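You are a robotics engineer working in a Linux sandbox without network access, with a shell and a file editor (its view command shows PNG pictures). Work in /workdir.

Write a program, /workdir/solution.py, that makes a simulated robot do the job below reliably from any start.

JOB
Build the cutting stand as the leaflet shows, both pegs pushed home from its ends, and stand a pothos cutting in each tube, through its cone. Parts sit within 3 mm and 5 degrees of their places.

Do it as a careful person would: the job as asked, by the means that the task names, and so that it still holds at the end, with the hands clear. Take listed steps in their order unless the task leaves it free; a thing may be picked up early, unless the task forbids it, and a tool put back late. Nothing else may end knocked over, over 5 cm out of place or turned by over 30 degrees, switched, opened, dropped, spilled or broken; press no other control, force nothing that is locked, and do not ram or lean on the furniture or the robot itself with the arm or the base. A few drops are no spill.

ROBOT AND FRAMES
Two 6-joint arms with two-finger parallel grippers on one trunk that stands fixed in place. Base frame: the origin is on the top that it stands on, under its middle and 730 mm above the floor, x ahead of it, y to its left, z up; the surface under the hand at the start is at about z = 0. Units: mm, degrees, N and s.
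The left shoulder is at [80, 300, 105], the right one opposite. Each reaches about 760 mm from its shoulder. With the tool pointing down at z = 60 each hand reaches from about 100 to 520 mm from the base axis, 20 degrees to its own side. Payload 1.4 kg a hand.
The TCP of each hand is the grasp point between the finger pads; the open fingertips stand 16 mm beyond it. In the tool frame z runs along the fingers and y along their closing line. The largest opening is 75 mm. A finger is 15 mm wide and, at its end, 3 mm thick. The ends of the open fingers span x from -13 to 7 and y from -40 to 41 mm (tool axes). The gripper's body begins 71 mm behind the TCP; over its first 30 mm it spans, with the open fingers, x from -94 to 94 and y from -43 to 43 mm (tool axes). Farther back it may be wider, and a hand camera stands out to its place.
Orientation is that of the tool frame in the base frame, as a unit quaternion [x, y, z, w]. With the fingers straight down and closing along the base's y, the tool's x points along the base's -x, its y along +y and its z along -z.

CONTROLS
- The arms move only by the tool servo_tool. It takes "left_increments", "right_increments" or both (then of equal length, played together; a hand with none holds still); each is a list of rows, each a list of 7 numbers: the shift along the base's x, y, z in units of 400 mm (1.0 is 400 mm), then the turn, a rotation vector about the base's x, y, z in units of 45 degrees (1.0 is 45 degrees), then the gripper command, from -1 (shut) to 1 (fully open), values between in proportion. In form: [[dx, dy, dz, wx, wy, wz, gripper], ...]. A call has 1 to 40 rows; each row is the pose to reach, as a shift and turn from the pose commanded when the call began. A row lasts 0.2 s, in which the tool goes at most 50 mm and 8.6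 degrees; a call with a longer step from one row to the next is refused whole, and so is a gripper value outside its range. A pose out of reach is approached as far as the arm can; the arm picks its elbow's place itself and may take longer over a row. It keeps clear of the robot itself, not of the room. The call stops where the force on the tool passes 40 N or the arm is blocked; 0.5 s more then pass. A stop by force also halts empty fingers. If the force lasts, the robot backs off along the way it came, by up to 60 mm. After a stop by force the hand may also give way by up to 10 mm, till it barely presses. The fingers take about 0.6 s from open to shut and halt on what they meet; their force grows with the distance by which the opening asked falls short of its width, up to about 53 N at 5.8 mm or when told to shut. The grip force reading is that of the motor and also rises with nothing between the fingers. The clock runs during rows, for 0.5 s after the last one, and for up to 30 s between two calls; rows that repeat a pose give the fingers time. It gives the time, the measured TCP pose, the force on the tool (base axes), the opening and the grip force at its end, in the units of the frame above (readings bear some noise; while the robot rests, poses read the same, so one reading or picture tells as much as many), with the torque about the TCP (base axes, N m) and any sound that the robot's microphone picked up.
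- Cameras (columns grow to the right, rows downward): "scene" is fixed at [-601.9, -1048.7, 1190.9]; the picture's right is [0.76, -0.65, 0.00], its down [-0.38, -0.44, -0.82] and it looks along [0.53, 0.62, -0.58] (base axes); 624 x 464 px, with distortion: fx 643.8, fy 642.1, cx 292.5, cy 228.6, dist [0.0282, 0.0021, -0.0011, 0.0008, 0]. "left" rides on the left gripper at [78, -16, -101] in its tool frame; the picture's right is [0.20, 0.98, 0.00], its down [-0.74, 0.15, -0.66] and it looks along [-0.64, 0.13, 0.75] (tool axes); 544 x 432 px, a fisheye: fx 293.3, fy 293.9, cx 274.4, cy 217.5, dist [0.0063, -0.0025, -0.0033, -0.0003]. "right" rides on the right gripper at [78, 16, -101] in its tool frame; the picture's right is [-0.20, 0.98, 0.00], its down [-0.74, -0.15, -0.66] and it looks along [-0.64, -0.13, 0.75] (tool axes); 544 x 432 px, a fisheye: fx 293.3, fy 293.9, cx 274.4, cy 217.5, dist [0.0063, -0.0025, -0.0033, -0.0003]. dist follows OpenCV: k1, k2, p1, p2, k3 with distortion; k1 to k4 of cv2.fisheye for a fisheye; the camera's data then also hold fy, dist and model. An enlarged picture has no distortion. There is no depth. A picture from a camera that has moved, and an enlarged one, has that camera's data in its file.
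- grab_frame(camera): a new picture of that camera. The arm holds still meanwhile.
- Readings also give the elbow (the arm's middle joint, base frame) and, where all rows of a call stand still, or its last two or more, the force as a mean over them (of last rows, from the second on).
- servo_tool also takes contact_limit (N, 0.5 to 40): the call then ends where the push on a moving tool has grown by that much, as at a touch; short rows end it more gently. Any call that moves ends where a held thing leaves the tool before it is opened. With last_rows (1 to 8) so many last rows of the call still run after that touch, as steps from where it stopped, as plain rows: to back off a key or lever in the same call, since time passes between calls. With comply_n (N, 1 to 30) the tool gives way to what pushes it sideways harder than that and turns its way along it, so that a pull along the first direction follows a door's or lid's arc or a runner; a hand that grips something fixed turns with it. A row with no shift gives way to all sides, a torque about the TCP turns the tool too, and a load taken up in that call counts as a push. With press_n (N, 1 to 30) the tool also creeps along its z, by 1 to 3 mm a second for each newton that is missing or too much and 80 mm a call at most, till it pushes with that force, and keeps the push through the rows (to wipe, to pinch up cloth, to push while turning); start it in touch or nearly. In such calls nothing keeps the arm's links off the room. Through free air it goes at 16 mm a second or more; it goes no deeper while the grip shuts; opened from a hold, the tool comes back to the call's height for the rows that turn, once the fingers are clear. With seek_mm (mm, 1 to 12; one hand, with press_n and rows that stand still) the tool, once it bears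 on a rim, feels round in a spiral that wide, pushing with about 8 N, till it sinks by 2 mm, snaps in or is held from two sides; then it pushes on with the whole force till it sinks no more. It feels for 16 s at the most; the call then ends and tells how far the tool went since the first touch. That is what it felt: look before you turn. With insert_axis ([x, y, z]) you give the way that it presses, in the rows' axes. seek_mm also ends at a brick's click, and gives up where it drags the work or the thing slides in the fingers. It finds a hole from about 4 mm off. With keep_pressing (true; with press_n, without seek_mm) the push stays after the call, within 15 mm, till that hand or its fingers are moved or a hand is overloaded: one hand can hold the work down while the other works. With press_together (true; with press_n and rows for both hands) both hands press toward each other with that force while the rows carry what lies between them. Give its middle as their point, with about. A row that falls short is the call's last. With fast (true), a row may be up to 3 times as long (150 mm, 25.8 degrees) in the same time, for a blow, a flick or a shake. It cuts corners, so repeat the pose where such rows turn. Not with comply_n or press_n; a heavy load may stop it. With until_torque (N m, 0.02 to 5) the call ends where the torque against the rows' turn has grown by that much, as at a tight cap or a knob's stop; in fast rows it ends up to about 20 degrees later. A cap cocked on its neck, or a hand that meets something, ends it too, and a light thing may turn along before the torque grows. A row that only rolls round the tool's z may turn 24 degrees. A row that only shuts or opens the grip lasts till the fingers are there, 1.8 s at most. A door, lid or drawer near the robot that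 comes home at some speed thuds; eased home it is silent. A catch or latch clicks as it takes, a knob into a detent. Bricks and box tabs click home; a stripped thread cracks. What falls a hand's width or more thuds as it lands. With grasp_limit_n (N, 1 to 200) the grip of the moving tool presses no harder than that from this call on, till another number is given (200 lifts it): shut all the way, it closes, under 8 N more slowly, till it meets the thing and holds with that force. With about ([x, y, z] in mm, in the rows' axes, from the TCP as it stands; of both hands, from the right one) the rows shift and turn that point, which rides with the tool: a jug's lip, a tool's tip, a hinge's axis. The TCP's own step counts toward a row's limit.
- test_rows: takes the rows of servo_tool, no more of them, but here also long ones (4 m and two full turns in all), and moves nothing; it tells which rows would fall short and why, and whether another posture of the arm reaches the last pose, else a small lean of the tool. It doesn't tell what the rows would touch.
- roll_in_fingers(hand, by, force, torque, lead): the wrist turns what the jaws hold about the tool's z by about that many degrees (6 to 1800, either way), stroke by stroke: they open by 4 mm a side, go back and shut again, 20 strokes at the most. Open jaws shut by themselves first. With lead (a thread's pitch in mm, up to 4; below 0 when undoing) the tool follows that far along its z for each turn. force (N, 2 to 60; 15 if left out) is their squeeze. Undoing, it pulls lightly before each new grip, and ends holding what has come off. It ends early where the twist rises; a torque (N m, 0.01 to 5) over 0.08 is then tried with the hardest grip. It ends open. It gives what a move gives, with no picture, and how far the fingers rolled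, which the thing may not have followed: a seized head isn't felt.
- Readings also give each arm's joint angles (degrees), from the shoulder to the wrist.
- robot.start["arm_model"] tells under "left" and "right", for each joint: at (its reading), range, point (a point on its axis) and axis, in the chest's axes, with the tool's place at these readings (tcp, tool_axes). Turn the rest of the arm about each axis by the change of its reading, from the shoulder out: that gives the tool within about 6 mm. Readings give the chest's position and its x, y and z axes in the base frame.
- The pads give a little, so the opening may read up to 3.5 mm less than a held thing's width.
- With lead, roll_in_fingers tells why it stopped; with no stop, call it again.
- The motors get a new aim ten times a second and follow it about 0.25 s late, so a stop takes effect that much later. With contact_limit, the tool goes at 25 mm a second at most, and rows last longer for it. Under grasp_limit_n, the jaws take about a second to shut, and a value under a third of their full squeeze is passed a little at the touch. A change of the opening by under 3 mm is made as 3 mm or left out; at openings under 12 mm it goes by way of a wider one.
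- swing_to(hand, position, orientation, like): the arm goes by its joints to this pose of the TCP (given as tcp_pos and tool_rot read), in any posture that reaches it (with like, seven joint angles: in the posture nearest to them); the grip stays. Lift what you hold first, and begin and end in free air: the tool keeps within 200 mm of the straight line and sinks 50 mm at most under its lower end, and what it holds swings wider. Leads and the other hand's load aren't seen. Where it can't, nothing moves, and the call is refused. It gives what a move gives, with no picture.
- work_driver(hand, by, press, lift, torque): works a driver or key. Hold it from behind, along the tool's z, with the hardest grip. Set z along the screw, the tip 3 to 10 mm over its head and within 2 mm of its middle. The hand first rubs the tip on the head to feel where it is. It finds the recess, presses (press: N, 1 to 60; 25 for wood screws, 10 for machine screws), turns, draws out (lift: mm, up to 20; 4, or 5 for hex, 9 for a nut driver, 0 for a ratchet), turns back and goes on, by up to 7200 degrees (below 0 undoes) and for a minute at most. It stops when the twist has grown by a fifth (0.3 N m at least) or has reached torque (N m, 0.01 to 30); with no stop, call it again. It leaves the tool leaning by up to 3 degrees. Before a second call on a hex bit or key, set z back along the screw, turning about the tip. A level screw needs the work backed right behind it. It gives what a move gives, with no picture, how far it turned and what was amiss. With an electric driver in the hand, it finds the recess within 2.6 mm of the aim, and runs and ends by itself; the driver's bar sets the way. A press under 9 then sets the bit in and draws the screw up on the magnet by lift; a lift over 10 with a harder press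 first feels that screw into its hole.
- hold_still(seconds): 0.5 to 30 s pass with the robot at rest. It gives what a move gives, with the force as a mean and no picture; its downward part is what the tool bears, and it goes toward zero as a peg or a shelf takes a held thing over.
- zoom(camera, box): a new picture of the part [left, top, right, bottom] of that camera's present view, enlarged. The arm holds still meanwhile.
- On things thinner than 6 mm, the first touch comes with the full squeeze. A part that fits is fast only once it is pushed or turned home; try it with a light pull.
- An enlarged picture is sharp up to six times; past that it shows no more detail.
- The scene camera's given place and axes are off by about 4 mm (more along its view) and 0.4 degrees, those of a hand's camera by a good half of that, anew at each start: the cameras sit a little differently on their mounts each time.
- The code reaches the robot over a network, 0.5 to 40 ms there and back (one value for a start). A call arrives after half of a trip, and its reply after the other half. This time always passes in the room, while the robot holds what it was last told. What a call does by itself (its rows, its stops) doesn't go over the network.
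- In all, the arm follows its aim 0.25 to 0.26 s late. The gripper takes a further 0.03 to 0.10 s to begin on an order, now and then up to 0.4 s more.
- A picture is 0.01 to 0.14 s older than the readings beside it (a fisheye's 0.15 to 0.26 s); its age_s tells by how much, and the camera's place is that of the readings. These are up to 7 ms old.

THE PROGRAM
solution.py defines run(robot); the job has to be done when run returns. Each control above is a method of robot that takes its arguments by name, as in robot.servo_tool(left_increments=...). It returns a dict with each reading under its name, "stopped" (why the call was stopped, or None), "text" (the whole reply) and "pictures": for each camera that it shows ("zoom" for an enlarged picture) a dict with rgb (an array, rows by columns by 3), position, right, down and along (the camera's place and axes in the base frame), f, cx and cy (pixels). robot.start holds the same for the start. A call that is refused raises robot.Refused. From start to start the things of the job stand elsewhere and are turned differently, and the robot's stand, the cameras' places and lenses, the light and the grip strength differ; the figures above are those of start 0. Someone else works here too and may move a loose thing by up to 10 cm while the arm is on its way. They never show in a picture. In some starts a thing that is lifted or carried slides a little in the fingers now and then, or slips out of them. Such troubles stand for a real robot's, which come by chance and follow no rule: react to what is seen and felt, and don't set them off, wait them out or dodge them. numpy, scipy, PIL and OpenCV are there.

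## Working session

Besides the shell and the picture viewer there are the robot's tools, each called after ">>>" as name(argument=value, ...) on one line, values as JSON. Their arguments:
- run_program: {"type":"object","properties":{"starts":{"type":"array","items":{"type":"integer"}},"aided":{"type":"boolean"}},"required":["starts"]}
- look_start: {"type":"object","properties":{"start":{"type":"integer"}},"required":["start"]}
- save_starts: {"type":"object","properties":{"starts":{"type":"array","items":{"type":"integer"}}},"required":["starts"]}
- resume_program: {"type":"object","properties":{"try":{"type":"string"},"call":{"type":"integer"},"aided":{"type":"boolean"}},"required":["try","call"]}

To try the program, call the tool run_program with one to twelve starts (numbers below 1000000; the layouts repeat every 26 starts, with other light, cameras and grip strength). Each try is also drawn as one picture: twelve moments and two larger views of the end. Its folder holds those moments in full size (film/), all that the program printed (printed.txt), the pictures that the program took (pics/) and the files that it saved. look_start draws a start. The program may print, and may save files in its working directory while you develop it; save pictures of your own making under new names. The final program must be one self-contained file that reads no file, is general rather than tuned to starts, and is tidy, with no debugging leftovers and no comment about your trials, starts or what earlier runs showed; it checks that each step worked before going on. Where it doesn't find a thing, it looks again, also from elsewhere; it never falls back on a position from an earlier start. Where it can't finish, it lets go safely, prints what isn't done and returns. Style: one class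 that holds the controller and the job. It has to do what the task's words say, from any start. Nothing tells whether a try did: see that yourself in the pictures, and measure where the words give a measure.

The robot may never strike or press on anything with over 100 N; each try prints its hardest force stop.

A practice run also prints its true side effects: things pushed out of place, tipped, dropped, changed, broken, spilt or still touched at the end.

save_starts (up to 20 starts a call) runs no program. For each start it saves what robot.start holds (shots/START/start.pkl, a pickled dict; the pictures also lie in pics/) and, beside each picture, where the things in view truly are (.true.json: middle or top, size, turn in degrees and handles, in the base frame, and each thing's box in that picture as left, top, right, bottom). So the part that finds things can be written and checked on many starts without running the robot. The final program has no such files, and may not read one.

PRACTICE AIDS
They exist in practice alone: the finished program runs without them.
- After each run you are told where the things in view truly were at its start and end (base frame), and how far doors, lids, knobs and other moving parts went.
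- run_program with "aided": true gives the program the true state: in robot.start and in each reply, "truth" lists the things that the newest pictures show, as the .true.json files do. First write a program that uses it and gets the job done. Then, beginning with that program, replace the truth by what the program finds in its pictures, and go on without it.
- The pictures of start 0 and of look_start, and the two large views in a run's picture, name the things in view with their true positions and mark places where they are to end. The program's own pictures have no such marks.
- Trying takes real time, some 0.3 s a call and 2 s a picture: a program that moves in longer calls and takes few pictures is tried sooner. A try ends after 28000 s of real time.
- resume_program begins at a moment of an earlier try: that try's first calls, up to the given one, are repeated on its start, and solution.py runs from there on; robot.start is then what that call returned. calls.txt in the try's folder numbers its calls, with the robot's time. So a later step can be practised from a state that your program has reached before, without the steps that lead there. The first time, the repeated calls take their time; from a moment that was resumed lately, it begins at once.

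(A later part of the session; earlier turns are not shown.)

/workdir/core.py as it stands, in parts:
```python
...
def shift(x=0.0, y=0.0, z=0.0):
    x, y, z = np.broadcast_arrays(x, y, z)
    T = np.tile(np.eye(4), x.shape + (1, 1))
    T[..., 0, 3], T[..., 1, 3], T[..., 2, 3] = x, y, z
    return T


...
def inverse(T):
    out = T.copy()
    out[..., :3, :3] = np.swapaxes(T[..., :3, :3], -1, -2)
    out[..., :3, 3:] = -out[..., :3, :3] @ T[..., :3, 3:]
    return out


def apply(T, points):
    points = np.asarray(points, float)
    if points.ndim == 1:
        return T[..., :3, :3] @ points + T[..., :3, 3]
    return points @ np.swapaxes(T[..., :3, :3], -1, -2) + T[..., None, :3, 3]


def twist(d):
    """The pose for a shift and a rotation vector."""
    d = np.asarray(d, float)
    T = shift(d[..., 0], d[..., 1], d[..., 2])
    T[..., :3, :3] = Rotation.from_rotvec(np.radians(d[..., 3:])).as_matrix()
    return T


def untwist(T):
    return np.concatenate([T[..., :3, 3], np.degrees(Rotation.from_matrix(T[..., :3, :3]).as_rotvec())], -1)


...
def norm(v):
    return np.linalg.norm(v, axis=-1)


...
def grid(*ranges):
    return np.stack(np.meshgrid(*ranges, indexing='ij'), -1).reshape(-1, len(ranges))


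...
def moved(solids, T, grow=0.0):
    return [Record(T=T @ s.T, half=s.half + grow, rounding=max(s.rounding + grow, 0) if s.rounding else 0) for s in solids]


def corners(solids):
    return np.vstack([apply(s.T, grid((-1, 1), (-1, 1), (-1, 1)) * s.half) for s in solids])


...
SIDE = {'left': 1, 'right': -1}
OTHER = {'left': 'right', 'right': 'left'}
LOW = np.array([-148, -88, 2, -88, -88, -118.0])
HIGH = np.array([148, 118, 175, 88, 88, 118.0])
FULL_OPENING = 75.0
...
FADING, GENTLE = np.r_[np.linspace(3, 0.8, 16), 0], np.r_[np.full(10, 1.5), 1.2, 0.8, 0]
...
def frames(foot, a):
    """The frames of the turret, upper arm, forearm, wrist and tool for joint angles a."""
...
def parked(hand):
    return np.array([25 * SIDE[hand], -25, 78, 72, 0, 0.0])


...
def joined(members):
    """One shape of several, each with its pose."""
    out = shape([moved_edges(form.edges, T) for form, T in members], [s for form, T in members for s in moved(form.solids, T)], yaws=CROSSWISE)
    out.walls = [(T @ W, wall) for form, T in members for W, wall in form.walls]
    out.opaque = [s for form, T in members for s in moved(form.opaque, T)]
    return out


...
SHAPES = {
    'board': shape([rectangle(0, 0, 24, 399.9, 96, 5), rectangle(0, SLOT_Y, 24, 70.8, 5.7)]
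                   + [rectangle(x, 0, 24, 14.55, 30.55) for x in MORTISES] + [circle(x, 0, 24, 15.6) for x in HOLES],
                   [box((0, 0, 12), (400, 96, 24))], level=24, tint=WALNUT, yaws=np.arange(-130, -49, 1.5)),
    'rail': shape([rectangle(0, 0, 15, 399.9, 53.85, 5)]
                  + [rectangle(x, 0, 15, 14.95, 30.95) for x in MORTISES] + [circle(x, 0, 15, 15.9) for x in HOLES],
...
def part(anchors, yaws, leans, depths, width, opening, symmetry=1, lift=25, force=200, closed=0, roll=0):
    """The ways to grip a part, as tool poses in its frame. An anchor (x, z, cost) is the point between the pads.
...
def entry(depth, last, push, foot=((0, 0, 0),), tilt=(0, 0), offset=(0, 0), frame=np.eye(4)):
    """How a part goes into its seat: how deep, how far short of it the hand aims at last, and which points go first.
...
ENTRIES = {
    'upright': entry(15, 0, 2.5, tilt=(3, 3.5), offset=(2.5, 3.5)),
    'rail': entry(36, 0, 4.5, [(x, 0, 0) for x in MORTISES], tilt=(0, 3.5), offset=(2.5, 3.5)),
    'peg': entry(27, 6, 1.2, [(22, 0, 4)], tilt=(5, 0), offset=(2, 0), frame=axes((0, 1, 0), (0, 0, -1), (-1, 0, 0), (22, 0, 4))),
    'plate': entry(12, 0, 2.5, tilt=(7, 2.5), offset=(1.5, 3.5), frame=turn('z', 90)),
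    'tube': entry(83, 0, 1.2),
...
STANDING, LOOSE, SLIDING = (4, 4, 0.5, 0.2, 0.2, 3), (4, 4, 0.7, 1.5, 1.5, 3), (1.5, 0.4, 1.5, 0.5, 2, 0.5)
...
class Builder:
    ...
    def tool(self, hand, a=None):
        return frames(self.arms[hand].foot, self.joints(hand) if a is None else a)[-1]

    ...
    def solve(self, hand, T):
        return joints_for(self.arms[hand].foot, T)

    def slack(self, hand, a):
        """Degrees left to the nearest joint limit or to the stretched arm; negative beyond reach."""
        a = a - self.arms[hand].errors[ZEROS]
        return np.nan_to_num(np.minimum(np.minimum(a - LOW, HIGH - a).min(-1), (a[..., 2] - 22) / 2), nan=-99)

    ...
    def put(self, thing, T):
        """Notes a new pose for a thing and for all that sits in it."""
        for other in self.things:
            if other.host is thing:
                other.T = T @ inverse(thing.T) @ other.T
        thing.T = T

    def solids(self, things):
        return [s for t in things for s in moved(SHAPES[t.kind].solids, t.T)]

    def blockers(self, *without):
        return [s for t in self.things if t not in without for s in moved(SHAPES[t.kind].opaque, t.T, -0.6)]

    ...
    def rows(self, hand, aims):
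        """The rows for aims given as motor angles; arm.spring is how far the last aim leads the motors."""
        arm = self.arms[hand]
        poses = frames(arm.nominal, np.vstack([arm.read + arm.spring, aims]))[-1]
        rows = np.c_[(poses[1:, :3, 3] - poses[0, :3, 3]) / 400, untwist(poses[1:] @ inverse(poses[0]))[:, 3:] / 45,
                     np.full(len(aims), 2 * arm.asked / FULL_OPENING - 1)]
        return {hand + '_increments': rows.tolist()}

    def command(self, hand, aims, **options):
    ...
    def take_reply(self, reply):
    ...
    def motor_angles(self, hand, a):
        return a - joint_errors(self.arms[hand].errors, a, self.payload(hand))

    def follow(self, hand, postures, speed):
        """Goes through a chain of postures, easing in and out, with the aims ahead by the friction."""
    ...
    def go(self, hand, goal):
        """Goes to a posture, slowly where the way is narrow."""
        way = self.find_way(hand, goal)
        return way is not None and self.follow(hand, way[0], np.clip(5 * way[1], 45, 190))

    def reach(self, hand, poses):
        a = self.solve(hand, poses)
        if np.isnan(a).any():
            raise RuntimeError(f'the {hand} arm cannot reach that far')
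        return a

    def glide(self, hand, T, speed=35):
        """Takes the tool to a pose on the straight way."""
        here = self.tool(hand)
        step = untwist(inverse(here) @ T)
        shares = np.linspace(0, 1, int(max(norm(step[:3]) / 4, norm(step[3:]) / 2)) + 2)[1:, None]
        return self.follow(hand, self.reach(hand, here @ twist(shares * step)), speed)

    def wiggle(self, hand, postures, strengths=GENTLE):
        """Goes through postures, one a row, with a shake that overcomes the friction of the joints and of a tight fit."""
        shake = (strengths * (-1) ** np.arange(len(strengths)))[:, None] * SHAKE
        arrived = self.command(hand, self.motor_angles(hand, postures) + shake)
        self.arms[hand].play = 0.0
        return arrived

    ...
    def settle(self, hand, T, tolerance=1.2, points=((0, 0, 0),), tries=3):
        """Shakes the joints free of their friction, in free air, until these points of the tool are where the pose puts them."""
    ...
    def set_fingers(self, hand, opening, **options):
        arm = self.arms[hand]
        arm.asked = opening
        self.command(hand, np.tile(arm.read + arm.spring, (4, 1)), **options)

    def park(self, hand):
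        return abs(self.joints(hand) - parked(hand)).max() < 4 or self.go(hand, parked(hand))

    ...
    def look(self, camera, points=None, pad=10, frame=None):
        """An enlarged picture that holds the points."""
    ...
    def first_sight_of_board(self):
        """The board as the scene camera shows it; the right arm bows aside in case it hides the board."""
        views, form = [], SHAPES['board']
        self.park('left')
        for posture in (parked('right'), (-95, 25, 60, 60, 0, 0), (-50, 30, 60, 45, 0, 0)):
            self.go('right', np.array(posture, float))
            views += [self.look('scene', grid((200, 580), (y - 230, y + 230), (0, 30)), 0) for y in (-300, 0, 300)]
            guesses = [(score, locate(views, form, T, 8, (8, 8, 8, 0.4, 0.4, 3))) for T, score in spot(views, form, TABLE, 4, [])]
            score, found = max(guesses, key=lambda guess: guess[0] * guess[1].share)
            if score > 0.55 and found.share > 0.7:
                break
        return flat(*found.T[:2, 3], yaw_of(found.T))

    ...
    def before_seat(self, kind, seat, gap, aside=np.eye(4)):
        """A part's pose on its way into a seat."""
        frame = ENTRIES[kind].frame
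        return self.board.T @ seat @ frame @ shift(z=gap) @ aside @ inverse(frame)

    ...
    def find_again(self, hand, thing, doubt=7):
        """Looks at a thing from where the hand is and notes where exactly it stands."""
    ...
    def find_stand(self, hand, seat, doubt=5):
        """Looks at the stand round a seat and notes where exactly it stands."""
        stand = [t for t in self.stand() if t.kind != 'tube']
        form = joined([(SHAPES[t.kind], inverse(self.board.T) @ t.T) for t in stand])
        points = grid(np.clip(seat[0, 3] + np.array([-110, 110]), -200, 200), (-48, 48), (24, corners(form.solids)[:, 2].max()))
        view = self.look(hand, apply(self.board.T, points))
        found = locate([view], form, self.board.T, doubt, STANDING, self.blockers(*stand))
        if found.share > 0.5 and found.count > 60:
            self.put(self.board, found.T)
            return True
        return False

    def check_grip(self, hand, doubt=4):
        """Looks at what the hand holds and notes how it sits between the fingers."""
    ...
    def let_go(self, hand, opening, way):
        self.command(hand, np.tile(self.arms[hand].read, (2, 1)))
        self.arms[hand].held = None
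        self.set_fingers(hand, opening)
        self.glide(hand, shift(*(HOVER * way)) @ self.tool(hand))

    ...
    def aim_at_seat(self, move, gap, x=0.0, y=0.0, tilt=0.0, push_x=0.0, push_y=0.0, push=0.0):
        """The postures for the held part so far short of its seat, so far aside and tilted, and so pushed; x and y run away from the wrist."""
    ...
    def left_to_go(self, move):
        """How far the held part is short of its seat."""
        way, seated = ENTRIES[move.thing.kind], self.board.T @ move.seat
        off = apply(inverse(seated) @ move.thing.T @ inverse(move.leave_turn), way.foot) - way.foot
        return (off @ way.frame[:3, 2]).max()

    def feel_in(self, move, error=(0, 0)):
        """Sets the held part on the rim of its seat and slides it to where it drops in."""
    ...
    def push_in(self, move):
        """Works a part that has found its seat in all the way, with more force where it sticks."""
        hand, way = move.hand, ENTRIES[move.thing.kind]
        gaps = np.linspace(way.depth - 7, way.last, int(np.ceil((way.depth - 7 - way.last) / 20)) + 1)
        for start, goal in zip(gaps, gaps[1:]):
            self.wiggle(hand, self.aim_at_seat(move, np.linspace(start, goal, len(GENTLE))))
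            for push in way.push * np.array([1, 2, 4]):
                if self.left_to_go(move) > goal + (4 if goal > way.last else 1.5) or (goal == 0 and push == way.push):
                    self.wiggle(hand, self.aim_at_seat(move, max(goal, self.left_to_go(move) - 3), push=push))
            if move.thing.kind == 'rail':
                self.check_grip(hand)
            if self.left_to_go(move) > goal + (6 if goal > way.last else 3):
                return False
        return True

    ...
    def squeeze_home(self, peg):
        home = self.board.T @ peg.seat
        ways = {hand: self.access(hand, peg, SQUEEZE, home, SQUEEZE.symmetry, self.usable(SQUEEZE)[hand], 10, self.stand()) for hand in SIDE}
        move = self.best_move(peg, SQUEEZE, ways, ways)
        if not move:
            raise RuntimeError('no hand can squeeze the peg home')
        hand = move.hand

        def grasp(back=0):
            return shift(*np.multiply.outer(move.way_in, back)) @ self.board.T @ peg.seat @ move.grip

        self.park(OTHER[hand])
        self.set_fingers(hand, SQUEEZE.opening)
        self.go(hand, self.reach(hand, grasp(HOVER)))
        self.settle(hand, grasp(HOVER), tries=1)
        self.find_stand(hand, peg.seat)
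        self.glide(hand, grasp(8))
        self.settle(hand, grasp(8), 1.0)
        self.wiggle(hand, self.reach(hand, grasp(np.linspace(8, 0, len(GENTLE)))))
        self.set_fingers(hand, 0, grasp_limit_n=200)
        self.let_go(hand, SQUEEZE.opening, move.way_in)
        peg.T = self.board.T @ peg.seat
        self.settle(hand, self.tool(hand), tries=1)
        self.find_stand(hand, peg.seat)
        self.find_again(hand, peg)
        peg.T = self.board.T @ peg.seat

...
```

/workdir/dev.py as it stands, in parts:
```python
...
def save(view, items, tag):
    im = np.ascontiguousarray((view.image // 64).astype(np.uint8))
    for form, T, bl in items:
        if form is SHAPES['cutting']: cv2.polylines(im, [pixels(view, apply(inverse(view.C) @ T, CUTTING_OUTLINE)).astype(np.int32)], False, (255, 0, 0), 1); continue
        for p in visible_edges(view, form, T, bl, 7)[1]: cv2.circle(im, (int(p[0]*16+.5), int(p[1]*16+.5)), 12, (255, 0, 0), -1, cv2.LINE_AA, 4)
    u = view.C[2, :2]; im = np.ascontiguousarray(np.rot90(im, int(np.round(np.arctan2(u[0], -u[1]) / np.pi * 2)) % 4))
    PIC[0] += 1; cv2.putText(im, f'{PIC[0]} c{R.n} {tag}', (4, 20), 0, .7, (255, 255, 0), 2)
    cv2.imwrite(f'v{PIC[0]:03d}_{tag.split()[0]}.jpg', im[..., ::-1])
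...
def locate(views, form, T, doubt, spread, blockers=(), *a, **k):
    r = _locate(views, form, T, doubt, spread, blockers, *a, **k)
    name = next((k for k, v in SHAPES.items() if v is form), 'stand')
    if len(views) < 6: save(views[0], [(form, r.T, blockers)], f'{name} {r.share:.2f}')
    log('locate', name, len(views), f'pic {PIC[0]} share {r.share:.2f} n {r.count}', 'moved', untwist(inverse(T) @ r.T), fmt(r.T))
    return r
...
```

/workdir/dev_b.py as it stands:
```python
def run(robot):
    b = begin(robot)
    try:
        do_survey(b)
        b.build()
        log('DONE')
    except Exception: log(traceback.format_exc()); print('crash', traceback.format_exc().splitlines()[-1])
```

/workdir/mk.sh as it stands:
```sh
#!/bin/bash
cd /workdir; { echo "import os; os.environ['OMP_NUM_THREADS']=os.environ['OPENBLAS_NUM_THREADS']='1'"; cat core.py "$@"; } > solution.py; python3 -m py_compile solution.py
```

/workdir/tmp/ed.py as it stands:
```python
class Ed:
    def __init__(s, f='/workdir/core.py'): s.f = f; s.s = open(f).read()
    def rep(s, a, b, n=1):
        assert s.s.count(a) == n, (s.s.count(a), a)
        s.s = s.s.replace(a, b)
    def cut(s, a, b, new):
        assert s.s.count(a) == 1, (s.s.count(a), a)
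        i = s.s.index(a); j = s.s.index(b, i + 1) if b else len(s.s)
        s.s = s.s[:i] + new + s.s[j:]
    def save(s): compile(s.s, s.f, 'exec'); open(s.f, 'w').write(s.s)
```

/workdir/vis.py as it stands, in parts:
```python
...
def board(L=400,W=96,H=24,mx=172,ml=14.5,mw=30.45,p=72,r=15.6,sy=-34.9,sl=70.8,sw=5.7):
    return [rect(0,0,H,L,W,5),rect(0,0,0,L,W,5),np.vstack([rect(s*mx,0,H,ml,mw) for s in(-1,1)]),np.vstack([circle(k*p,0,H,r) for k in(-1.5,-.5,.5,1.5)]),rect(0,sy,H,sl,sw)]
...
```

View /workdir/tmp/o1.png

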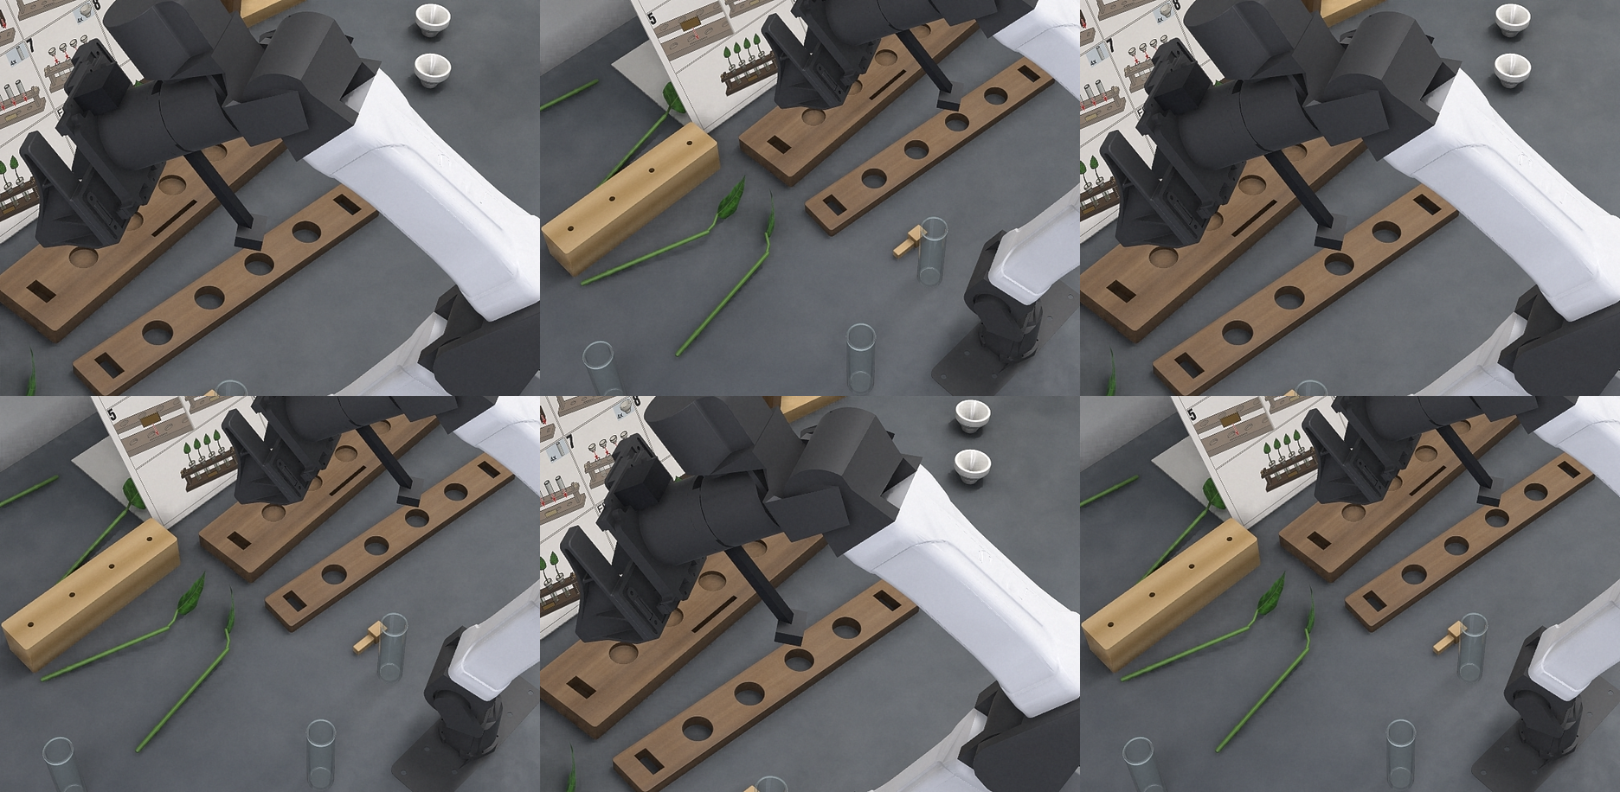

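View /workdir/tmp/o.png

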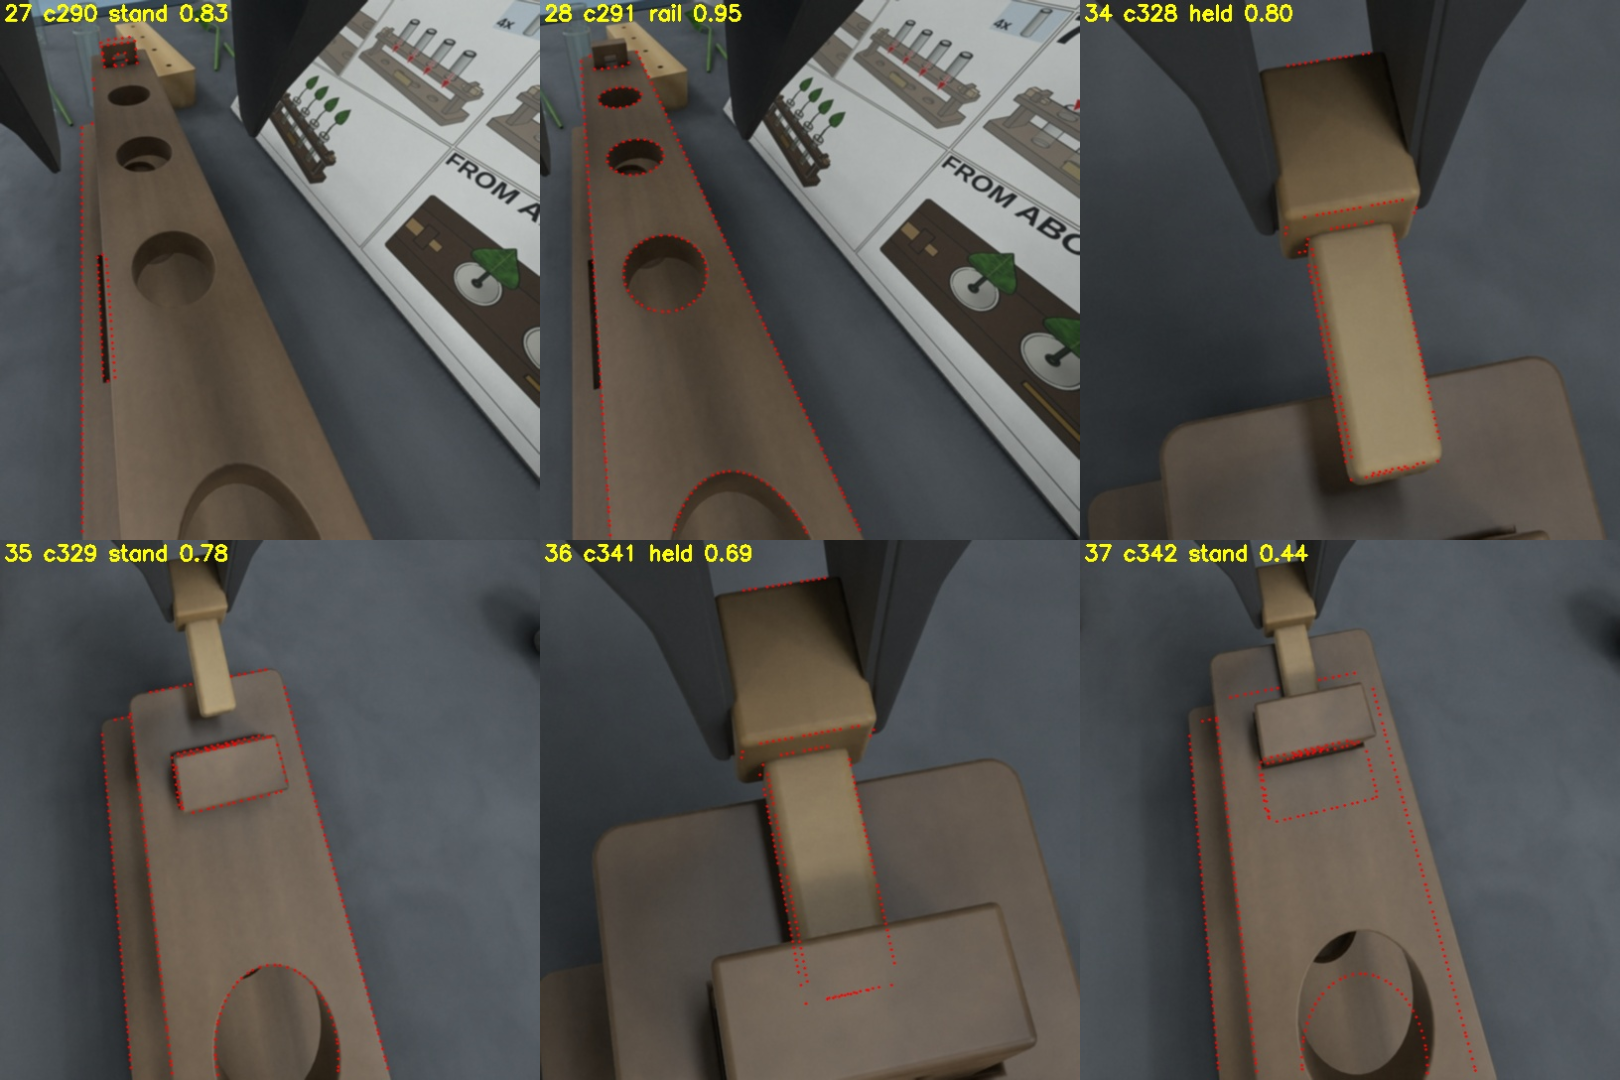

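```bash
cd /workdir
python3 - <<'E'
import sys; sys.path.insert(0,'/workdir/tmp')
from ed import Ed
e=Ed()
e.cut('''        """The board as the scene camera shows it; the right arm''','''            views += [self.look('scene\'''','''        """The board as the scene camera shows it; the arm on its side bows aside in case it hides the board."""
        views, form = [], SHAPES['board']
        hand = 'left' if self.scene_pose[1, 3] > 0 else 'right'
        self.park(OTHER[hand])
        for posture in (parked(hand), (95 * SIDE[hand], 25, 60, 60, 0, 0), (50 * SIDE[hand], 30, 60, 45, 0, 0)):
            self.go(hand, np.array(posture, float))
''')
e.cut('''    def rows(self, hand, aims):''','''    def take_reply''','''    def command(self, hand, aims, **options):
        """Sends aims, given as motor angles, one a row; arm.spring is how far the last aim leads the motors."""
        arm = self.arms[hand]
        chain = np.vstack([arm.read + arm.spring, np.clip(aims, LOW - 1, HIGH + 1)])
        poses = frames(arm.nominal, chain)[-1]
        steps = untwist(inverse(poses[:-1]) @ poses[1:])
        counts = np.maximum(norm(steps[:, :3]) / 47, norm(steps[:, 3:]) / 8.2).astype(int) + 1
        chain = np.vstack([np.linspace(a, b, n + 1)[1:] for a, b, n in zip(chain, chain[1:], counts)])
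        for k in range(0, len(chain), 40):
            aims = chain[k:k + 40]
            start, poses = frames(arm.nominal, arm.read + arm.spring)[-1], frames(arm.nominal, aims)[-1]
            rows = np.c_[(poses - start)[:, :3, 3] / 400, untwist(poses @ inverse(start))[:, 3:] / 45, np.full(len(aims), 2 * arm.asked / FULL_OPENING - 1)]
            self.take_reply(self.robot.servo_tool(**{hand + '_increments': rows.tolist()}, **options))
            stopped = self.reply['stopped']
            arm.spring = np.zeros(6) if stopped else aims[-1] - arm.read
            if stopped:
                raise RuntimeError(f'the {hand} arm was stopped: {stopped}')

''')
e.rep("        return all(self.command(hand, np.array(aims[k:k + 40])) for k in range(0, count, 40))","        self.command(hand, np.array(aims))")
e.rep("""        return way is not None and self.follow(hand, way[0], np.clip(5 * way[1], 45, 190))""","""        if way:
            self.follow(hand, way[0], np.clip(5 * way[1], 45, 190))
        return bool(way)""")
e.rep("        return self.follow(hand, self.reach(hand, here @ twist(shares * step)), speed)","        self.follow(hand, self.reach(hand, here @ twist(shares * step)), speed)")
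e.rep("""        arrived = self.command(hand, self.motor_angles(hand, postures) + shake)
        self.arms[hand].play = 0.0
        return arrived""","""        self.command(hand, self.motor_angles(hand, postures) + shake)
        self.arms[hand].play = 0.0""")
e.rep("tilt=(0, 3.5), offset=(2.5, 3.5)),\n    'peg': entry(27, 6,","tilt=(0, -3.5), offset=(2.5, 3.5)),\n    'peg': entry(27, 16,")
e.rep("(16,), 32, 58, roll=-6)","(16,), 32, 70, roll=-6)")
e.rep("SQUEEZE = part([(-9, 9.5, 0), (-9, 11, 0.5), (-9, 12.5, 1)]","SQUEEZE = part([(-14, 9.5, 0), (-14, 11, 0.5), (-14, 12.5, 1)]")
e.cut('''    def find_stand(self''','''    def check_grip''','''    def find_stand(self, hand, seat, doubt=5):
        """Looks at the stand round a seat and notes where exactly it stands."""
        stand, held = self.stand(), [arm.held for arm in self.arms.values() if arm.held]
        form = joined([(SHAPES[t.kind], inverse(self.board.T) @ t.T) for t in stand if t.kind != 'tube'])
        points = grid(np.clip(seat[0, 3] + np.array([-110, 110]), -200, 200), (-48, 48), (24, corners(form.solids)[:, 2].max()))
        view = self.look(hand, apply(self.board.T, points))
        found = locate([view], form, self.board.T, doubt, STANDING, self.blockers(*stand) + moved(self.solids(held), np.eye(4), 2))
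        if found.share > 0.5 and found.count > 60:
            self.put(self.board, found.T)
            return True
        return False

''')
e.cut('''    def push_in(self''','''    def squeeze_home''','''    def push_in(self, move):
        """Works a part that has found its seat in all the way, with more force where it sticks."""
        hand, way = move.hand, ENTRIES[move.thing.kind]
        gaps = np.linspace(way.depth - 7, way.last, int(np.ceil((way.depth - 7 - way.last) / 20)) + 1)
        for start, goal in zip(gaps, gaps[1:]):
            self.wiggle(hand, self.aim_at_seat(move, np.linspace(start, goal, len(GENTLE))))
            for push in way.push * np.array([1, 2]):
                if self.left_to_go(move) > goal + (4 if goal > way.last else 1.5) or (goal == 0 and push == way.push):
                    self.wiggle(hand, self.aim_at_seat(move, max(goal, self.left_to_go(move) - 3), push=push))
            if move.thing.kind == 'rail':
                self.check_grip(hand)
            if self.left_to_go(move) > goal + (6 if goal != 0 else 3):
                return False
        return True

    def sight_seat(self, move):
        """Measures the held part and the stand, from beside the seat where the part would hide it."""
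        hand, kind = move.hand, move.thing.kind
        above = shift(z=14 * (kind in ('rail', 'peg'))) @ self.tool(hand, self.aim_at_seat(move, ENTRIES[kind].depth + 12))
        for aside in (-130, 130, -100) if kind == 'rail' else (0, -40, 40):
            lookout = shift(*aside * self.board.T[:3, 1]) @ above
            if self.slack(hand, self.solve(hand, lookout)) > 1 and self.go(hand, self.solve(hand, lookout)):
                self.settle(hand, lookout, tries=1)
                if self.check_grip(hand, 6) and self.find_stand(hand, move.seat):
                    return self.glide(hand, above, 70) if aside else None
        raise RuntimeError(f'the seat of the {kind} cannot be seen')

    def insert(self, move):
        hand, kind = move.hand, move.thing.kind
        hover = ENTRIES[kind].depth + 12
        for attempt in range(6):
            self.sight_seat(move)
            self.follow(hand, self.aim_at_seat(move, np.array([hover])), 40)
            if self.feel_in(move, self.rng.normal(size=2) * min(attempt / 2, 1.2)) and self.push_in(move):
                return
            self.follow(hand, self.aim_at_seat(move, np.linspace(self.left_to_go(move), hover, 6)), 25)
        raise RuntimeError(f'the {kind} does not go into its seat')

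    def mount(self, move):
        hand, thing = move.hand, move.thing
        self.insert(move)
        last = self.left_to_go(move) if thing.kind == 'peg' else 0
        thing.T = self.before_seat(thing.kind, move.seat, last) @ move.leave_turn
        self.let_go(hand, move.part.opening, move.way_out)
        self.settle(hand, self.tool(hand), tries=1)
        thing.host = self.board
        self.find_stand(hand, move.seat)
        if thing.kind != 'cutting':
            self.find_again(hand, thing, 4)
        thing.seat, thing.T = move.seat, self.before_seat(thing.kind, move.seat, last) @ move.leave_turn
        if thing.kind == 'peg':
            self.squeeze_home(thing)
        return True

''')
e.rep("""        self.set_fingers(hand, 0, grasp_limit_n=200)
        self.let_go""","""        self.set_fingers(hand, 0, grasp_limit_n=200)
        self.set_fingers(hand, 0)
        self.let_go""")
e.save()
E
./mk.sh dev.py dev_b.py
```

```text
(no output)
```

>>> run_program(starts=[9,13,1,2,4,7,8,10])

```text
start 9: the program ran to its end; ended at 2022 s after 876 calls; force stops 0; side effects: pc cone2 is still touched; picture: runs/023_start9/film.png
truly, at the start (base frame, mm): walnut base board middle [408.0, -60.0, 12.0], turned -97.0 degrees; walnut rail middle [288.0, -50.0, 8.0], turned -90.0 degrees; walnut upright middle [515.0, -362.0, 64.0], turned -87.0 degrees; locking peg middle [499.0, 471.0, 9.0], turned 76.0 degrees; walnut upright middle [518.0, -422.0, 64.0], turned -87.0 degrees; locking peg middle [452.0, -335.0, 9.0], turned -79.0 degrees; brass name plate middle [521.0, -497.0, 28.0], turned -87.0 degrees; glass tube middle [412.0, 221.0, 53.0], turned -107.0 degrees; ceramic cone middle [181.0, -79.0, 15.0], turned -18.0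 degrees; pothos cutting middle [637.0, 229.0, 4.0], turned 169.0 degrees; glass tube middle [346.0, 220.0, 53.0], turned -169.0 degrees; ceramic cone middle [414.0, -537.0, 15.0], turned -18.0 degrees; pothos cutting middle [625.0, 362.0, 15.0], turned 99.0 degrees; glass tube middle [428.0, 341.0, 53.0], turned 176.0 degrees; ceramic cone middle [155.0, -224.0, 15.0], turned 55.0 degrees; pothos cutting middle [324.0, 290.0, 15.0], turned 139.0 degrees
truly, at the end (base frame, mm): walnut base board middle [407.0, -60.0, 12.0], turned -97.0 degrees; walnut rail middle [408.0, -60.0, 94.0], turned -97.0 degrees; walnut upright middle [427.0, 111.0, 66.0], turned -97.0 degrees; locking peg middle [428.0, 116.0, 110.0], turned 83.0 degrees; walnut upright middle [387.0, -231.0, 66.0], turned -97.0 degrees; locking peg middle [387.0, -235.0, 110.0], turned -96.0 degrees; brass name plate middle [373.0, -56.0, 30.0], turned -96.0 degrees; glass tube middle [403.0, -96.0, 71.0], turned -156.0 degrees; ceramic cone middle [181.0, -79.0, 15.0], turned -18.0 degrees; pothos cutting middle [637.0, 229.0, 4.0], turned 169.0 degrees; glass tube middle [395.0, -167.0, 71.0], turned 156.0 degrees; ceramic cone middle [403.0, -96.0, 126.0], turned 51.0 degrees; pothos cutting middle [625.0, 362.0, 15.0], turned 99.0 degrees; glass tube middle [411.0, -23.0, 71.0], turned 125.0 degrees; ceramic cone middle [418.0, -27.0, 152.0], turned 96.0 degrees; pothos cutting middle [269.0, 329.0, 2.0], turned -7.0 degrees
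crash RuntimeError: the cone does not go into its seat

start 13: the program ran to its end; ended at 758 s after 363 calls; force stops 0; side effects: none; picture: runs/023_start13/film.png
truly, at the start (base frame, mm): walnut base board middle [363.0, 0.0, 12.0], turned -90.0 degrees; walnut rail middle [239.0, -28.0, 8.0], turned -94.0 degrees; walnut upright middle [445.0, -291.0, 64.0], turned -88.0 degrees; locking peg middle [148.0, 281.0, 9.0], turned -168.0 degrees; walnut upright middle [447.0, -351.0, 64.0], turned -88.0 degrees; locking peg middle [156.0, -344.0, 9.0], turned -113.0 degrees; brass name plate middle [449.0, -426.0, 28.0], turned -88.0 degrees; glass tube middle [337.0, 353.0, 53.0], turned -162.0 degrees; ceramic cone middle [633.0, -233.0, 15.0], turned -116.0 degrees; pothos cutting middle [412.0, 569.0, 20.0], turned -82.0 degrees; glass tube middle [584.0, 491.0, 53.0], turned -38.0 degrees; ceramic cone middle [289.0, -482.0, 15.0], turned -84.0 degrees; pothos cutting middle [108.0, 489.0, 50.0], turned -85.0 degrees; glass tube middle [230.0, 365.0, 53.0], turned -9.0 degrees; ceramic cone middle [307.0, -361.0, 15.0], turned 22.0 degrees; pothos cutting middle [482.0, 336.0, 7.0], turned -3.0 degrees
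truly, at the end (base frame, mm): walnut base board middle [363.0, 0.0, 12.0], turned -90.0 degrees; walnut rail middle [363.0, 0.0, 94.0], turned -90.0 degrees; walnut upright middle [362.0, 172.0, 66.0], turned -90.0 degrees; locking peg middle [148.0, 281.0, 9.0], turned -168.0 degrees; walnut upright middle [363.0, -172.0, 66.0], turned -90.0 degrees; locking peg middle [363.0, -177.0, 110.0], turned -90.0 degrees; brass name plate middle [449.0, -426.0, 28.0], turned -88.0 degrees; glass tube middle [337.0, 353.0, 53.0], turned -162.0 degrees; ceramic cone middle [633.0, -233.0, 15.0], turned -116.0 degrees; pothos cutting middle [412.0, 569.0, 20.0], turned -82.0 degrees; glass tube middle [584.0, 491.0, 53.0], turned -38.0 degrees; ceramic cone middle [289.0, -482.0, 15.0], turned -84.0 degrees; pothos cutting middle [108.0, 489.0, 50.0], turned -85.0 degrees; glass tube middle [230.0, 365.0, 53.0], turned -9.0 degrees; ceramic cone middle [307.0, -361.0, 15.0], turned 22.0 degrees; pothos cutting middle [482.0, 336.0, 7.0], turned -3.0 degrees
crash RuntimeError: no peg can be brought to its seat

start 1: the program ran to its end; ended at 1752 s after 795 calls; force stops 0; side effects: none; picture: runs/023_start1/film.png
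truly, at the start (base frame, mm): walnut base board middle [443.0, 133.0, 12.0], turned -88.0 degrees; walnut rail middle [307.0, 146.0, 8.0], turned -96.0 degrees; walnut upright middle [627.0, -122.0, 64.0], turned -101.0 degrees; locking peg middle [223.0, 290.0, 9.0], turned -94.0 degrees; walnut upright middle [616.0, -181.0, 64.0], turned -101.0 degrees; locking peg middle [318.0, -121.0, 9.0], turned 163.0 degrees; brass name plate middle [602.0, -255.0, 28.0], turned -101.0 degrees; glass tube middle [522.0, 672.0, 53.0], turned 54.0 degrees; ceramic cone middle [351.0, -270.0, 15.0], turned -12.0 degrees; pothos cutting middle [351.0, 471.0, 15.0], turned -46.0 degrees; glass tube middle [176.0, 306.0, 53.0], turned 12.0 degrees; ceramic cone middle [468.0, -126.0, 15.0], turned -50.0 degrees; pothos cutting middle [692.0, 506.0, 15.0], turned 123.0 degrees; glass tube middle [318.0, 662.0, 53.0], turned 180.0 degrees; ceramic cone middle [408.0, -349.0, 15.0], turned 67.0 degrees; pothos cutting middle [445.0, 484.0, 15.0], turned -75.0 degrees
truly, at the end (base frame, mm): walnut base board middle [442.0, 131.0, 12.0], turned -88.0 degrees; walnut rail middle [441.0, 131.0, 94.0], turned 92.0 degrees; walnut upright middle [436.0, 303.0, 66.0], turned -88.0 degrees; locking peg middle [447.0, -45.0, 110.0], turned -88.0 degrees; walnut upright middle [448.0, -41.0, 66.0], turned -88.0 degrees; locking peg middle [267.0, -184.0, 9.0], turned -136.0 degrees; brass name plate middle [601.0, -254.0, 28.0], turned -100.0 degrees; glass tube middle [522.0, 672.0, 53.0], turned 54.0 degrees; ceramic cone middle [351.0, -270.0, 15.0], turned -12.0 degrees; pothos cutting middle [351.0, 471.0, 15.0], turned -46.0 degrees; glass tube middle [176.0, 306.0, 53.0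], turned 12.0 degrees; pothos cutting middle [692.0, 506.0, 15.0], turned 123.0 degrees; glass tube middle [318.0, 662.0, 53.0], turned 180.0 degrees; ceramic cone middle [408.0, -349.0, 15.0], turned 67.0 degrees; pothos cutting middle [445.0, 484.0, 15.0], turned -75.0 degrees; glass tube middle [140.0, 460.0, 53.0], turned -169.0 degrees
crash RuntimeError: the peg would not go into its seat

start 2: the program ran to its end; ended at 1538 s after 681 calls; force stops 0; side effects: pc cone2 is still touched; picture: runs/023_start2/film.png
truly, at the start (base frame, mm): walnut base board middle [382.0, -69.0, 12.0], turned -90.0 degrees; walnut rail middle [265.0, -60.0, 8.0], turned -88.0 degrees; walnut upright middle [511.0, -326.0, 64.0], turned -90.0 degrees; locking peg middle [422.0, 408.0, 9.0], turned -97.0 degrees; walnut upright middle [511.0, -386.0, 64.0], turned -90.0 degrees; locking peg middle [224.0, -429.0, 9.0], turned -36.0 degrees; brass name plate middle [512.0, -461.0, 28.0], turned -90.0 degrees; glass tube middle [459.0, 534.0, 53.0], turned 52.0 degrees; ceramic cone middle [495.0, -248.0, 15.0], turned -63.0 degrees; pothos cutting middle [600.0, 338.0, 27.0], turned 24.0 degrees; glass tube middle [490.0, -25.0, 53.0], turned -75.0 degrees; ceramic cone middle [434.0, -450.0, 15.0], turned -68.0 degrees; pothos cutting middle [624.0, 342.0, 20.0], turned -49.0 degrees; glass tube middle [208.0, 177.0, 53.0], turned -63.0 degrees; ceramic cone middle [433.0, -348.0, 15.0], turned -131.0 degrees; pothos cutting middle [240.0, 328.0, 15.0], turned 142.0 degrees
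truly, at the end (base frame, mm): walnut base board middle [380.0, -69.0, 12.0], turned -90.0 degrees; walnut rail middle [381.0, -69.0, 94.0], turned -90.0 degrees; walnut upright middle [381.0, 103.0, 66.0], turned -90.0 degrees; locking peg middle [381.0, 108.0, 110.0], turned 90.0 degrees; walnut upright middle [380.0, -241.0, 66.0], turned -90.0 degrees; locking peg middle [380.0, -245.0, 110.0], turned -91.0 degrees; brass name plate middle [345.0, -69.0, 30.0], turned -91.0 degrees; glass tube middle [380.0, 39.0, 71.0], turned -27.0 degrees; ceramic cone middle [495.0, -248.0, 15.0], turned -63.0 degrees; pothos cutting middle [600.0, 338.0, 27.0], turned 24.0 degrees; glass tube middle [380.0, -106.0, 71.0], turned -73.0 degrees; ceramic cone middle [379.0, -177.0, 126.0], turned -38.0 degrees; pothos cutting middle [624.0, 342.0, 20.0], turned -49.0 degrees; glass tube middle [380.0, -34.0, 71.0], turned -93.0 degrees; ceramic cone middle [383.0, -103.0, 155.0], turned -104.0 degrees; pothos cutting middle [240.0, 328.0, 15.0], turned 142.0 degrees
crash RuntimeError: the cone does not go into its seat

start 4: the program ran to its end; ended at 1365 s after 603 calls; force stops 0; side effects: none; picture: runs/023_start4/film.png
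truly, at the start (base frame, mm): walnut base board middle [413.0, -100.0, 12.0], turned -90.0 degrees; walnut rail middle [276.0, -134.0, 8.0], turned -90.0 degrees; walnut upright middle [546.0, -413.0, 64.0], turned -96.0 degrees; locking peg middle [184.0, 200.0, 9.0], turned -121.0 degrees; walnut upright middle [540.0, -472.0, 64.0], turned -96.0 degrees; locking peg middle [288.0, -529.0, 9.0], turned 47.0 degrees; brass name plate middle [532.0, -547.0, 28.0], turned -96.0 degrees; ceramic cone middle [357.0, -377.0, 15.0], turned 45.0 degrees; pothos cutting middle [354.0, 290.0, 15.0], turned -5.0 degrees; glass tube middle [360.0, 377.0, 53.0], turned -76.0 degrees; ceramic cone middle [439.0, -555.0, 15.0], turned 67.0 degrees; pothos cutting middle [403.0, 133.0, 2.0], turned 57.0 degrees; glass tube middle [191.0, 116.0, 53.0], turned 179.0 degrees; ceramic cone middle [199.0, -384.0, 15.0], turned 179.0 degrees; pothos cutting middle [211.0, 275.0, 15.0], turned 142.0 degrees; glass tube middle [662.0, 140.0, 53.0], turned 156.0 degrees
truly, at the end (base frame, mm): walnut base board middle [412.0, -101.0, 12.0], turned -90.0 degrees; walnut rail middle [412.0, -101.0, 94.0], turned -90.0 degrees; walnut upright middle [412.0, 71.0, 66.0], turned -90.0 degrees; locking peg middle [412.0, 75.0, 110.0], turned 90.0 degrees; walnut upright middle [412.0, -273.0, 66.0], turned -90.0 degrees; locking peg middle [412.0, -277.0, 110.0], turned -91.0 degrees; brass name plate middle [377.0, -101.0, 30.0], turned -90.0 degrees; glass tube middle [541.0, 416.0, 53.0], turned -80.0 degrees; ceramic cone middle [357.0, -377.0, 15.0], turned 45.0 degrees; pothos cutting middle [354.0, 290.0, 15.0], turned -5.0 degrees; glass tube middle [360.0, 377.0, 53.0],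 turned -76.0 degrees; ceramic cone middle [439.0, -555.0, 15.0], turned 67.0 degrees; pothos cutting middle [403.0, 133.0, 2.0], turned 57.0 degrees; glass tube middle [411.0, -209.0, 76.0], turned 118.0 degrees; ceramic cone middle [199.0, -384.0, 15.0], turned 179.0 degrees; pothos cutting middle [211.0, 275.0, 15.0], turned 141.0 degrees
crash RuntimeError: the left arm was stopped: stopped in row 1 (left hand): the held thing left the tool; the commanded pose is now the measured one

start 7: the program ran to its end; ended at 1586 s after 675 calls; force stops 0; side effects: pc cone2 is still touched; picture: runs/023_start7/film.png
truly, at the start (base frame, mm): walnut base board middle [413.0, 50.0, 12.0], turned -90.0 degrees; walnut rail middle [293.0, 110.0, 8.0], turned -91.0 degrees; walnut upright middle [526.0, -246.0, 64.0], turned -87.0 degrees; locking peg middle [168.0, 183.0, 9.0], turned -5.0 degrees; walnut upright middle [529.0, -306.0, 64.0], turned -87.0 degrees; locking peg middle [242.0, -165.0, 9.0], turned 87.0 degrees; brass name plate middle [532.0, -381.0, 28.0], turned -87.0 degrees; glass tube middle [325.0, 469.0, 53.0], turned 165.0 degrees; ceramic cone middle [311.0, -198.0, 15.0], turned -165.0 degrees; pothos cutting middle [297.0, 398.0, 2.0], turned 89.0 degrees; glass tube middle [585.0, 301.0, 53.0], turned -21.0 degrees; ceramic cone middle [180.0, -245.0, 15.0], turned -66.0 degrees; pothos cutting middle [411.0, 350.0, 14.0], turned -15.0 degrees; glass tube middle [208.0, 531.0, 53.0], turned 17.0 degrees; ceramic cone middle [708.0, -297.0, 15.0], turned -175.0 degrees; pothos cutting middle [529.0, 590.0, 15.0], turned 69.0 degrees
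truly, at the end (base frame, mm): walnut base board middle [412.0, 50.0, 12.0], turned -90.0 degrees; walnut rail middle [412.0, 51.0, 94.0], turned -90.0 degrees; walnut upright middle [412.0, 222.0, 66.0], turned -90.0 degrees; locking peg middle [412.0, 227.0, 110.0], turned 90.0 degrees; walnut upright middle [412.0, -122.0, 66.0], turned -90.0 degrees; locking peg middle [413.0, -126.0, 110.0], turned -90.0 degrees; brass name plate middle [377.0, 51.0, 30.0], turned -90.0 degrees; glass tube middle [412.0, 86.0, 71.0], turned 105.0 degrees; ceramic cone middle [311.0, -198.0, 15.0], turned -165.0 degrees; pothos cutting middle [297.0, 398.0, 2.0], turned 89.0 degrees; glass tube middle [412.0, 14.0, 71.0], turned -65.0 degrees; ceramic cone middle [180.0, -245.0, 15.0], turned -66.0 degrees; pothos cutting middle [411.0, 350.0, 14.0], turned -14.0 degrees; glass tube middle [412.0, 158.0, 71.0], turned -57.0 degrees; ceramic cone middle [419.0, -58.0, 154.0], turned -132.0 degrees; pothos cutting middle [529.0, 590.0, 15.0], turned 69.0 degrees
crash RuntimeError: the cone does not go into its seat

start 8: the program ran to its end; ended at 706 s after 334 calls; force stops 0; side effects: pc rail is still touched; picture: runs/023_start8/film.png
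truly, at the start (base frame, mm): walnut base board middle [363.0, 0.0, 12.0], turned -90.0 degrees; walnut rail middle [161.0, 19.0, 8.0], turned -104.0 degrees; walnut upright middle [459.0, -259.0, 64.0], turned -93.0 degrees; locking peg middle [275.0, 10.0, 9.0], turned -118.0 degrees; walnut upright middle [456.0, -319.0, 64.0], turned -93.0 degrees; locking peg middle [235.0, -274.0, 9.0], turned 57.0 degrees; brass name plate middle [453.0, -394.0, 28.0], turned -93.0 degrees; glass tube middle [317.0, 465.0, 53.0], turned 9.0 degrees; ceramic cone middle [567.0, -370.0, 15.0], turned 83.0 degrees; pothos cutting middle [207.0, 555.0, 15.0], turned -56.0 degrees; glass tube middle [278.0, 112.0, 53.0], turned 36.0 degrees; ceramic cone middle [366.0, -408.0, 15.0], turned -26.0 degrees; pothos cutting middle [231.0, 352.0, 2.0], turned 46.0 degrees; glass tube middle [381.0, 382.0, 53.0], turned 147.0 degrees; ceramic cone middle [205.0, -372.0, 15.0], turned 177.0 degrees; pothos cutting middle [343.0, 242.0, 14.0], turned 20.0 degrees
truly, at the end (base frame, mm): walnut base board middle [363.0, 0.0, 12.0], turned -90.0 degrees; walnut rail middle [263.0, 7.0, 156.0], turned -90.0 degrees; walnut upright middle [362.0, 172.0, 66.0], turned -90.0 degrees; locking peg middle [275.0, 10.0, 9.0], turned -118.0 degrees; locking peg middle [235.0, -274.0, 9.0], turned 57.0 degrees; brass name plate middle [453.0, -394.0, 28.0], turned -93.0 degrees; glass tube middle [317.0, 465.0, 53.0], turned 9.0 degrees; ceramic cone middle [567.0, -370.0, 15.0], turned 83.0 degrees; pothos cutting middle [207.0, 555.0, 15.0], turned -56.0 degrees; glass tube middle [278.0, 112.0, 53.0], turned 36.0 degrees; ceramic cone middle [366.0, -408.0, 15.0], turned -26.0 degrees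; pothos cutting middle [231.0, 352.0, 2.0], turned 46.0 degrees; glass tube middle [381.0, 382.0, 53.0], turned 147.0 degrees; ceramic cone middle [205.0, -372.0, 15.0], turned 177.0 degrees; pothos cutting middle [358.0, 248.0, 20.0], turned 8.0 degrees; glass tube middle [626.0, 318.0, 53.0], turned -152.0 degrees
crash RuntimeError: the seat of the rail cannot be seen

start 10: the program ran to its end; ended at 577 s after 281 calls; force stops 0; side effects: pc rail is still touched; picture: runs/023_start10/film.png
truly, at the start (base frame, mm): walnut base board middle [454.0, -156.0, 12.0], turned -94.0 degrees; walnut rail middle [310.0, -126.0, 8.0], turned -101.0 degrees; walnut upright middle [551.0, -428.0, 64.0], turned -58.0 degrees; locking peg middle [518.0, 385.0, 9.0], turned -126.0 degrees; walnut upright middle [583.0, -479.0, 64.0], turned -58.0 degrees; locking peg middle [467.0, -563.0, 9.0], turned 44.0 degrees; brass name plate middle [624.0, -542.0, 28.0], turned -58.0 degrees; glass tube middle [432.0, 86.0, 53.0], turned 79.0 degrees; ceramic cone middle [382.0, -493.0, 15.0], turned 58.0 degrees; pothos cutting middle [650.0, 245.0, 15.0], turned -37.0 degrees; glass tube middle [417.0, 298.0, 53.0], turned -115.0 degrees; ceramic cone middle [136.0, -171.0, 15.0], turned -66.0 degrees; pothos cutting middle [634.0, 317.0, 15.0], turned 151.0 degrees; glass tube middle [277.0, 397.0, 53.0], turned 67.0 degrees; ceramic cone middle [220.0, -492.0, 15.0], turned 91.0 degrees; pothos cutting middle [221.0, 176.0, 15.0], turned 60.0 degrees
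truly, at the end (base frame, mm): walnut base board middle [453.0, -156.0, 12.0], turned -94.0 degrees; walnut rail middle [352.0, -153.0, 157.0], turned -94.0 degrees; walnut upright middle [465.0, 15.0, 66.0], turned -94.0 degrees; locking peg middle [518.0, 385.0, 9.0], turned -126.0 degrees; walnut upright middle [441.0, -328.0, 66.0], turned -94.0 degrees; locking peg middle [467.0, -563.0, 9.0], turned 44.0 degrees; brass name plate middle [623.0, -542.0, 28.0], turned -58.0 degrees; glass tube middle [432.0, 86.0, 53.0], turned 79.0 degrees; ceramic cone middle [382.0, -493.0, 15.0], turned 58.0 degrees; pothos cutting middle [650.0, 245.0, 15.0], turned -37.0 degrees; glass tube middle [417.0, 298.0, 53.0], turned -115.0 degrees; ceramic cone middle [136.0, -171.0, 15.0], turned -66.0 degrees; pothos cutting middle [634.0, 317.0, 15.0], turned 151.0 degrees; glass tube middle [277.0, 397.0, 53.0], turned 67.0 degrees; ceramic cone middle [220.0, -492.0, 15.0], turned 91.0 degrees; pothos cutting middle [221.0, 176.0, 15.0], turned 59.0 degrees
crash RuntimeError: the seat of the rail cannot be seen
```

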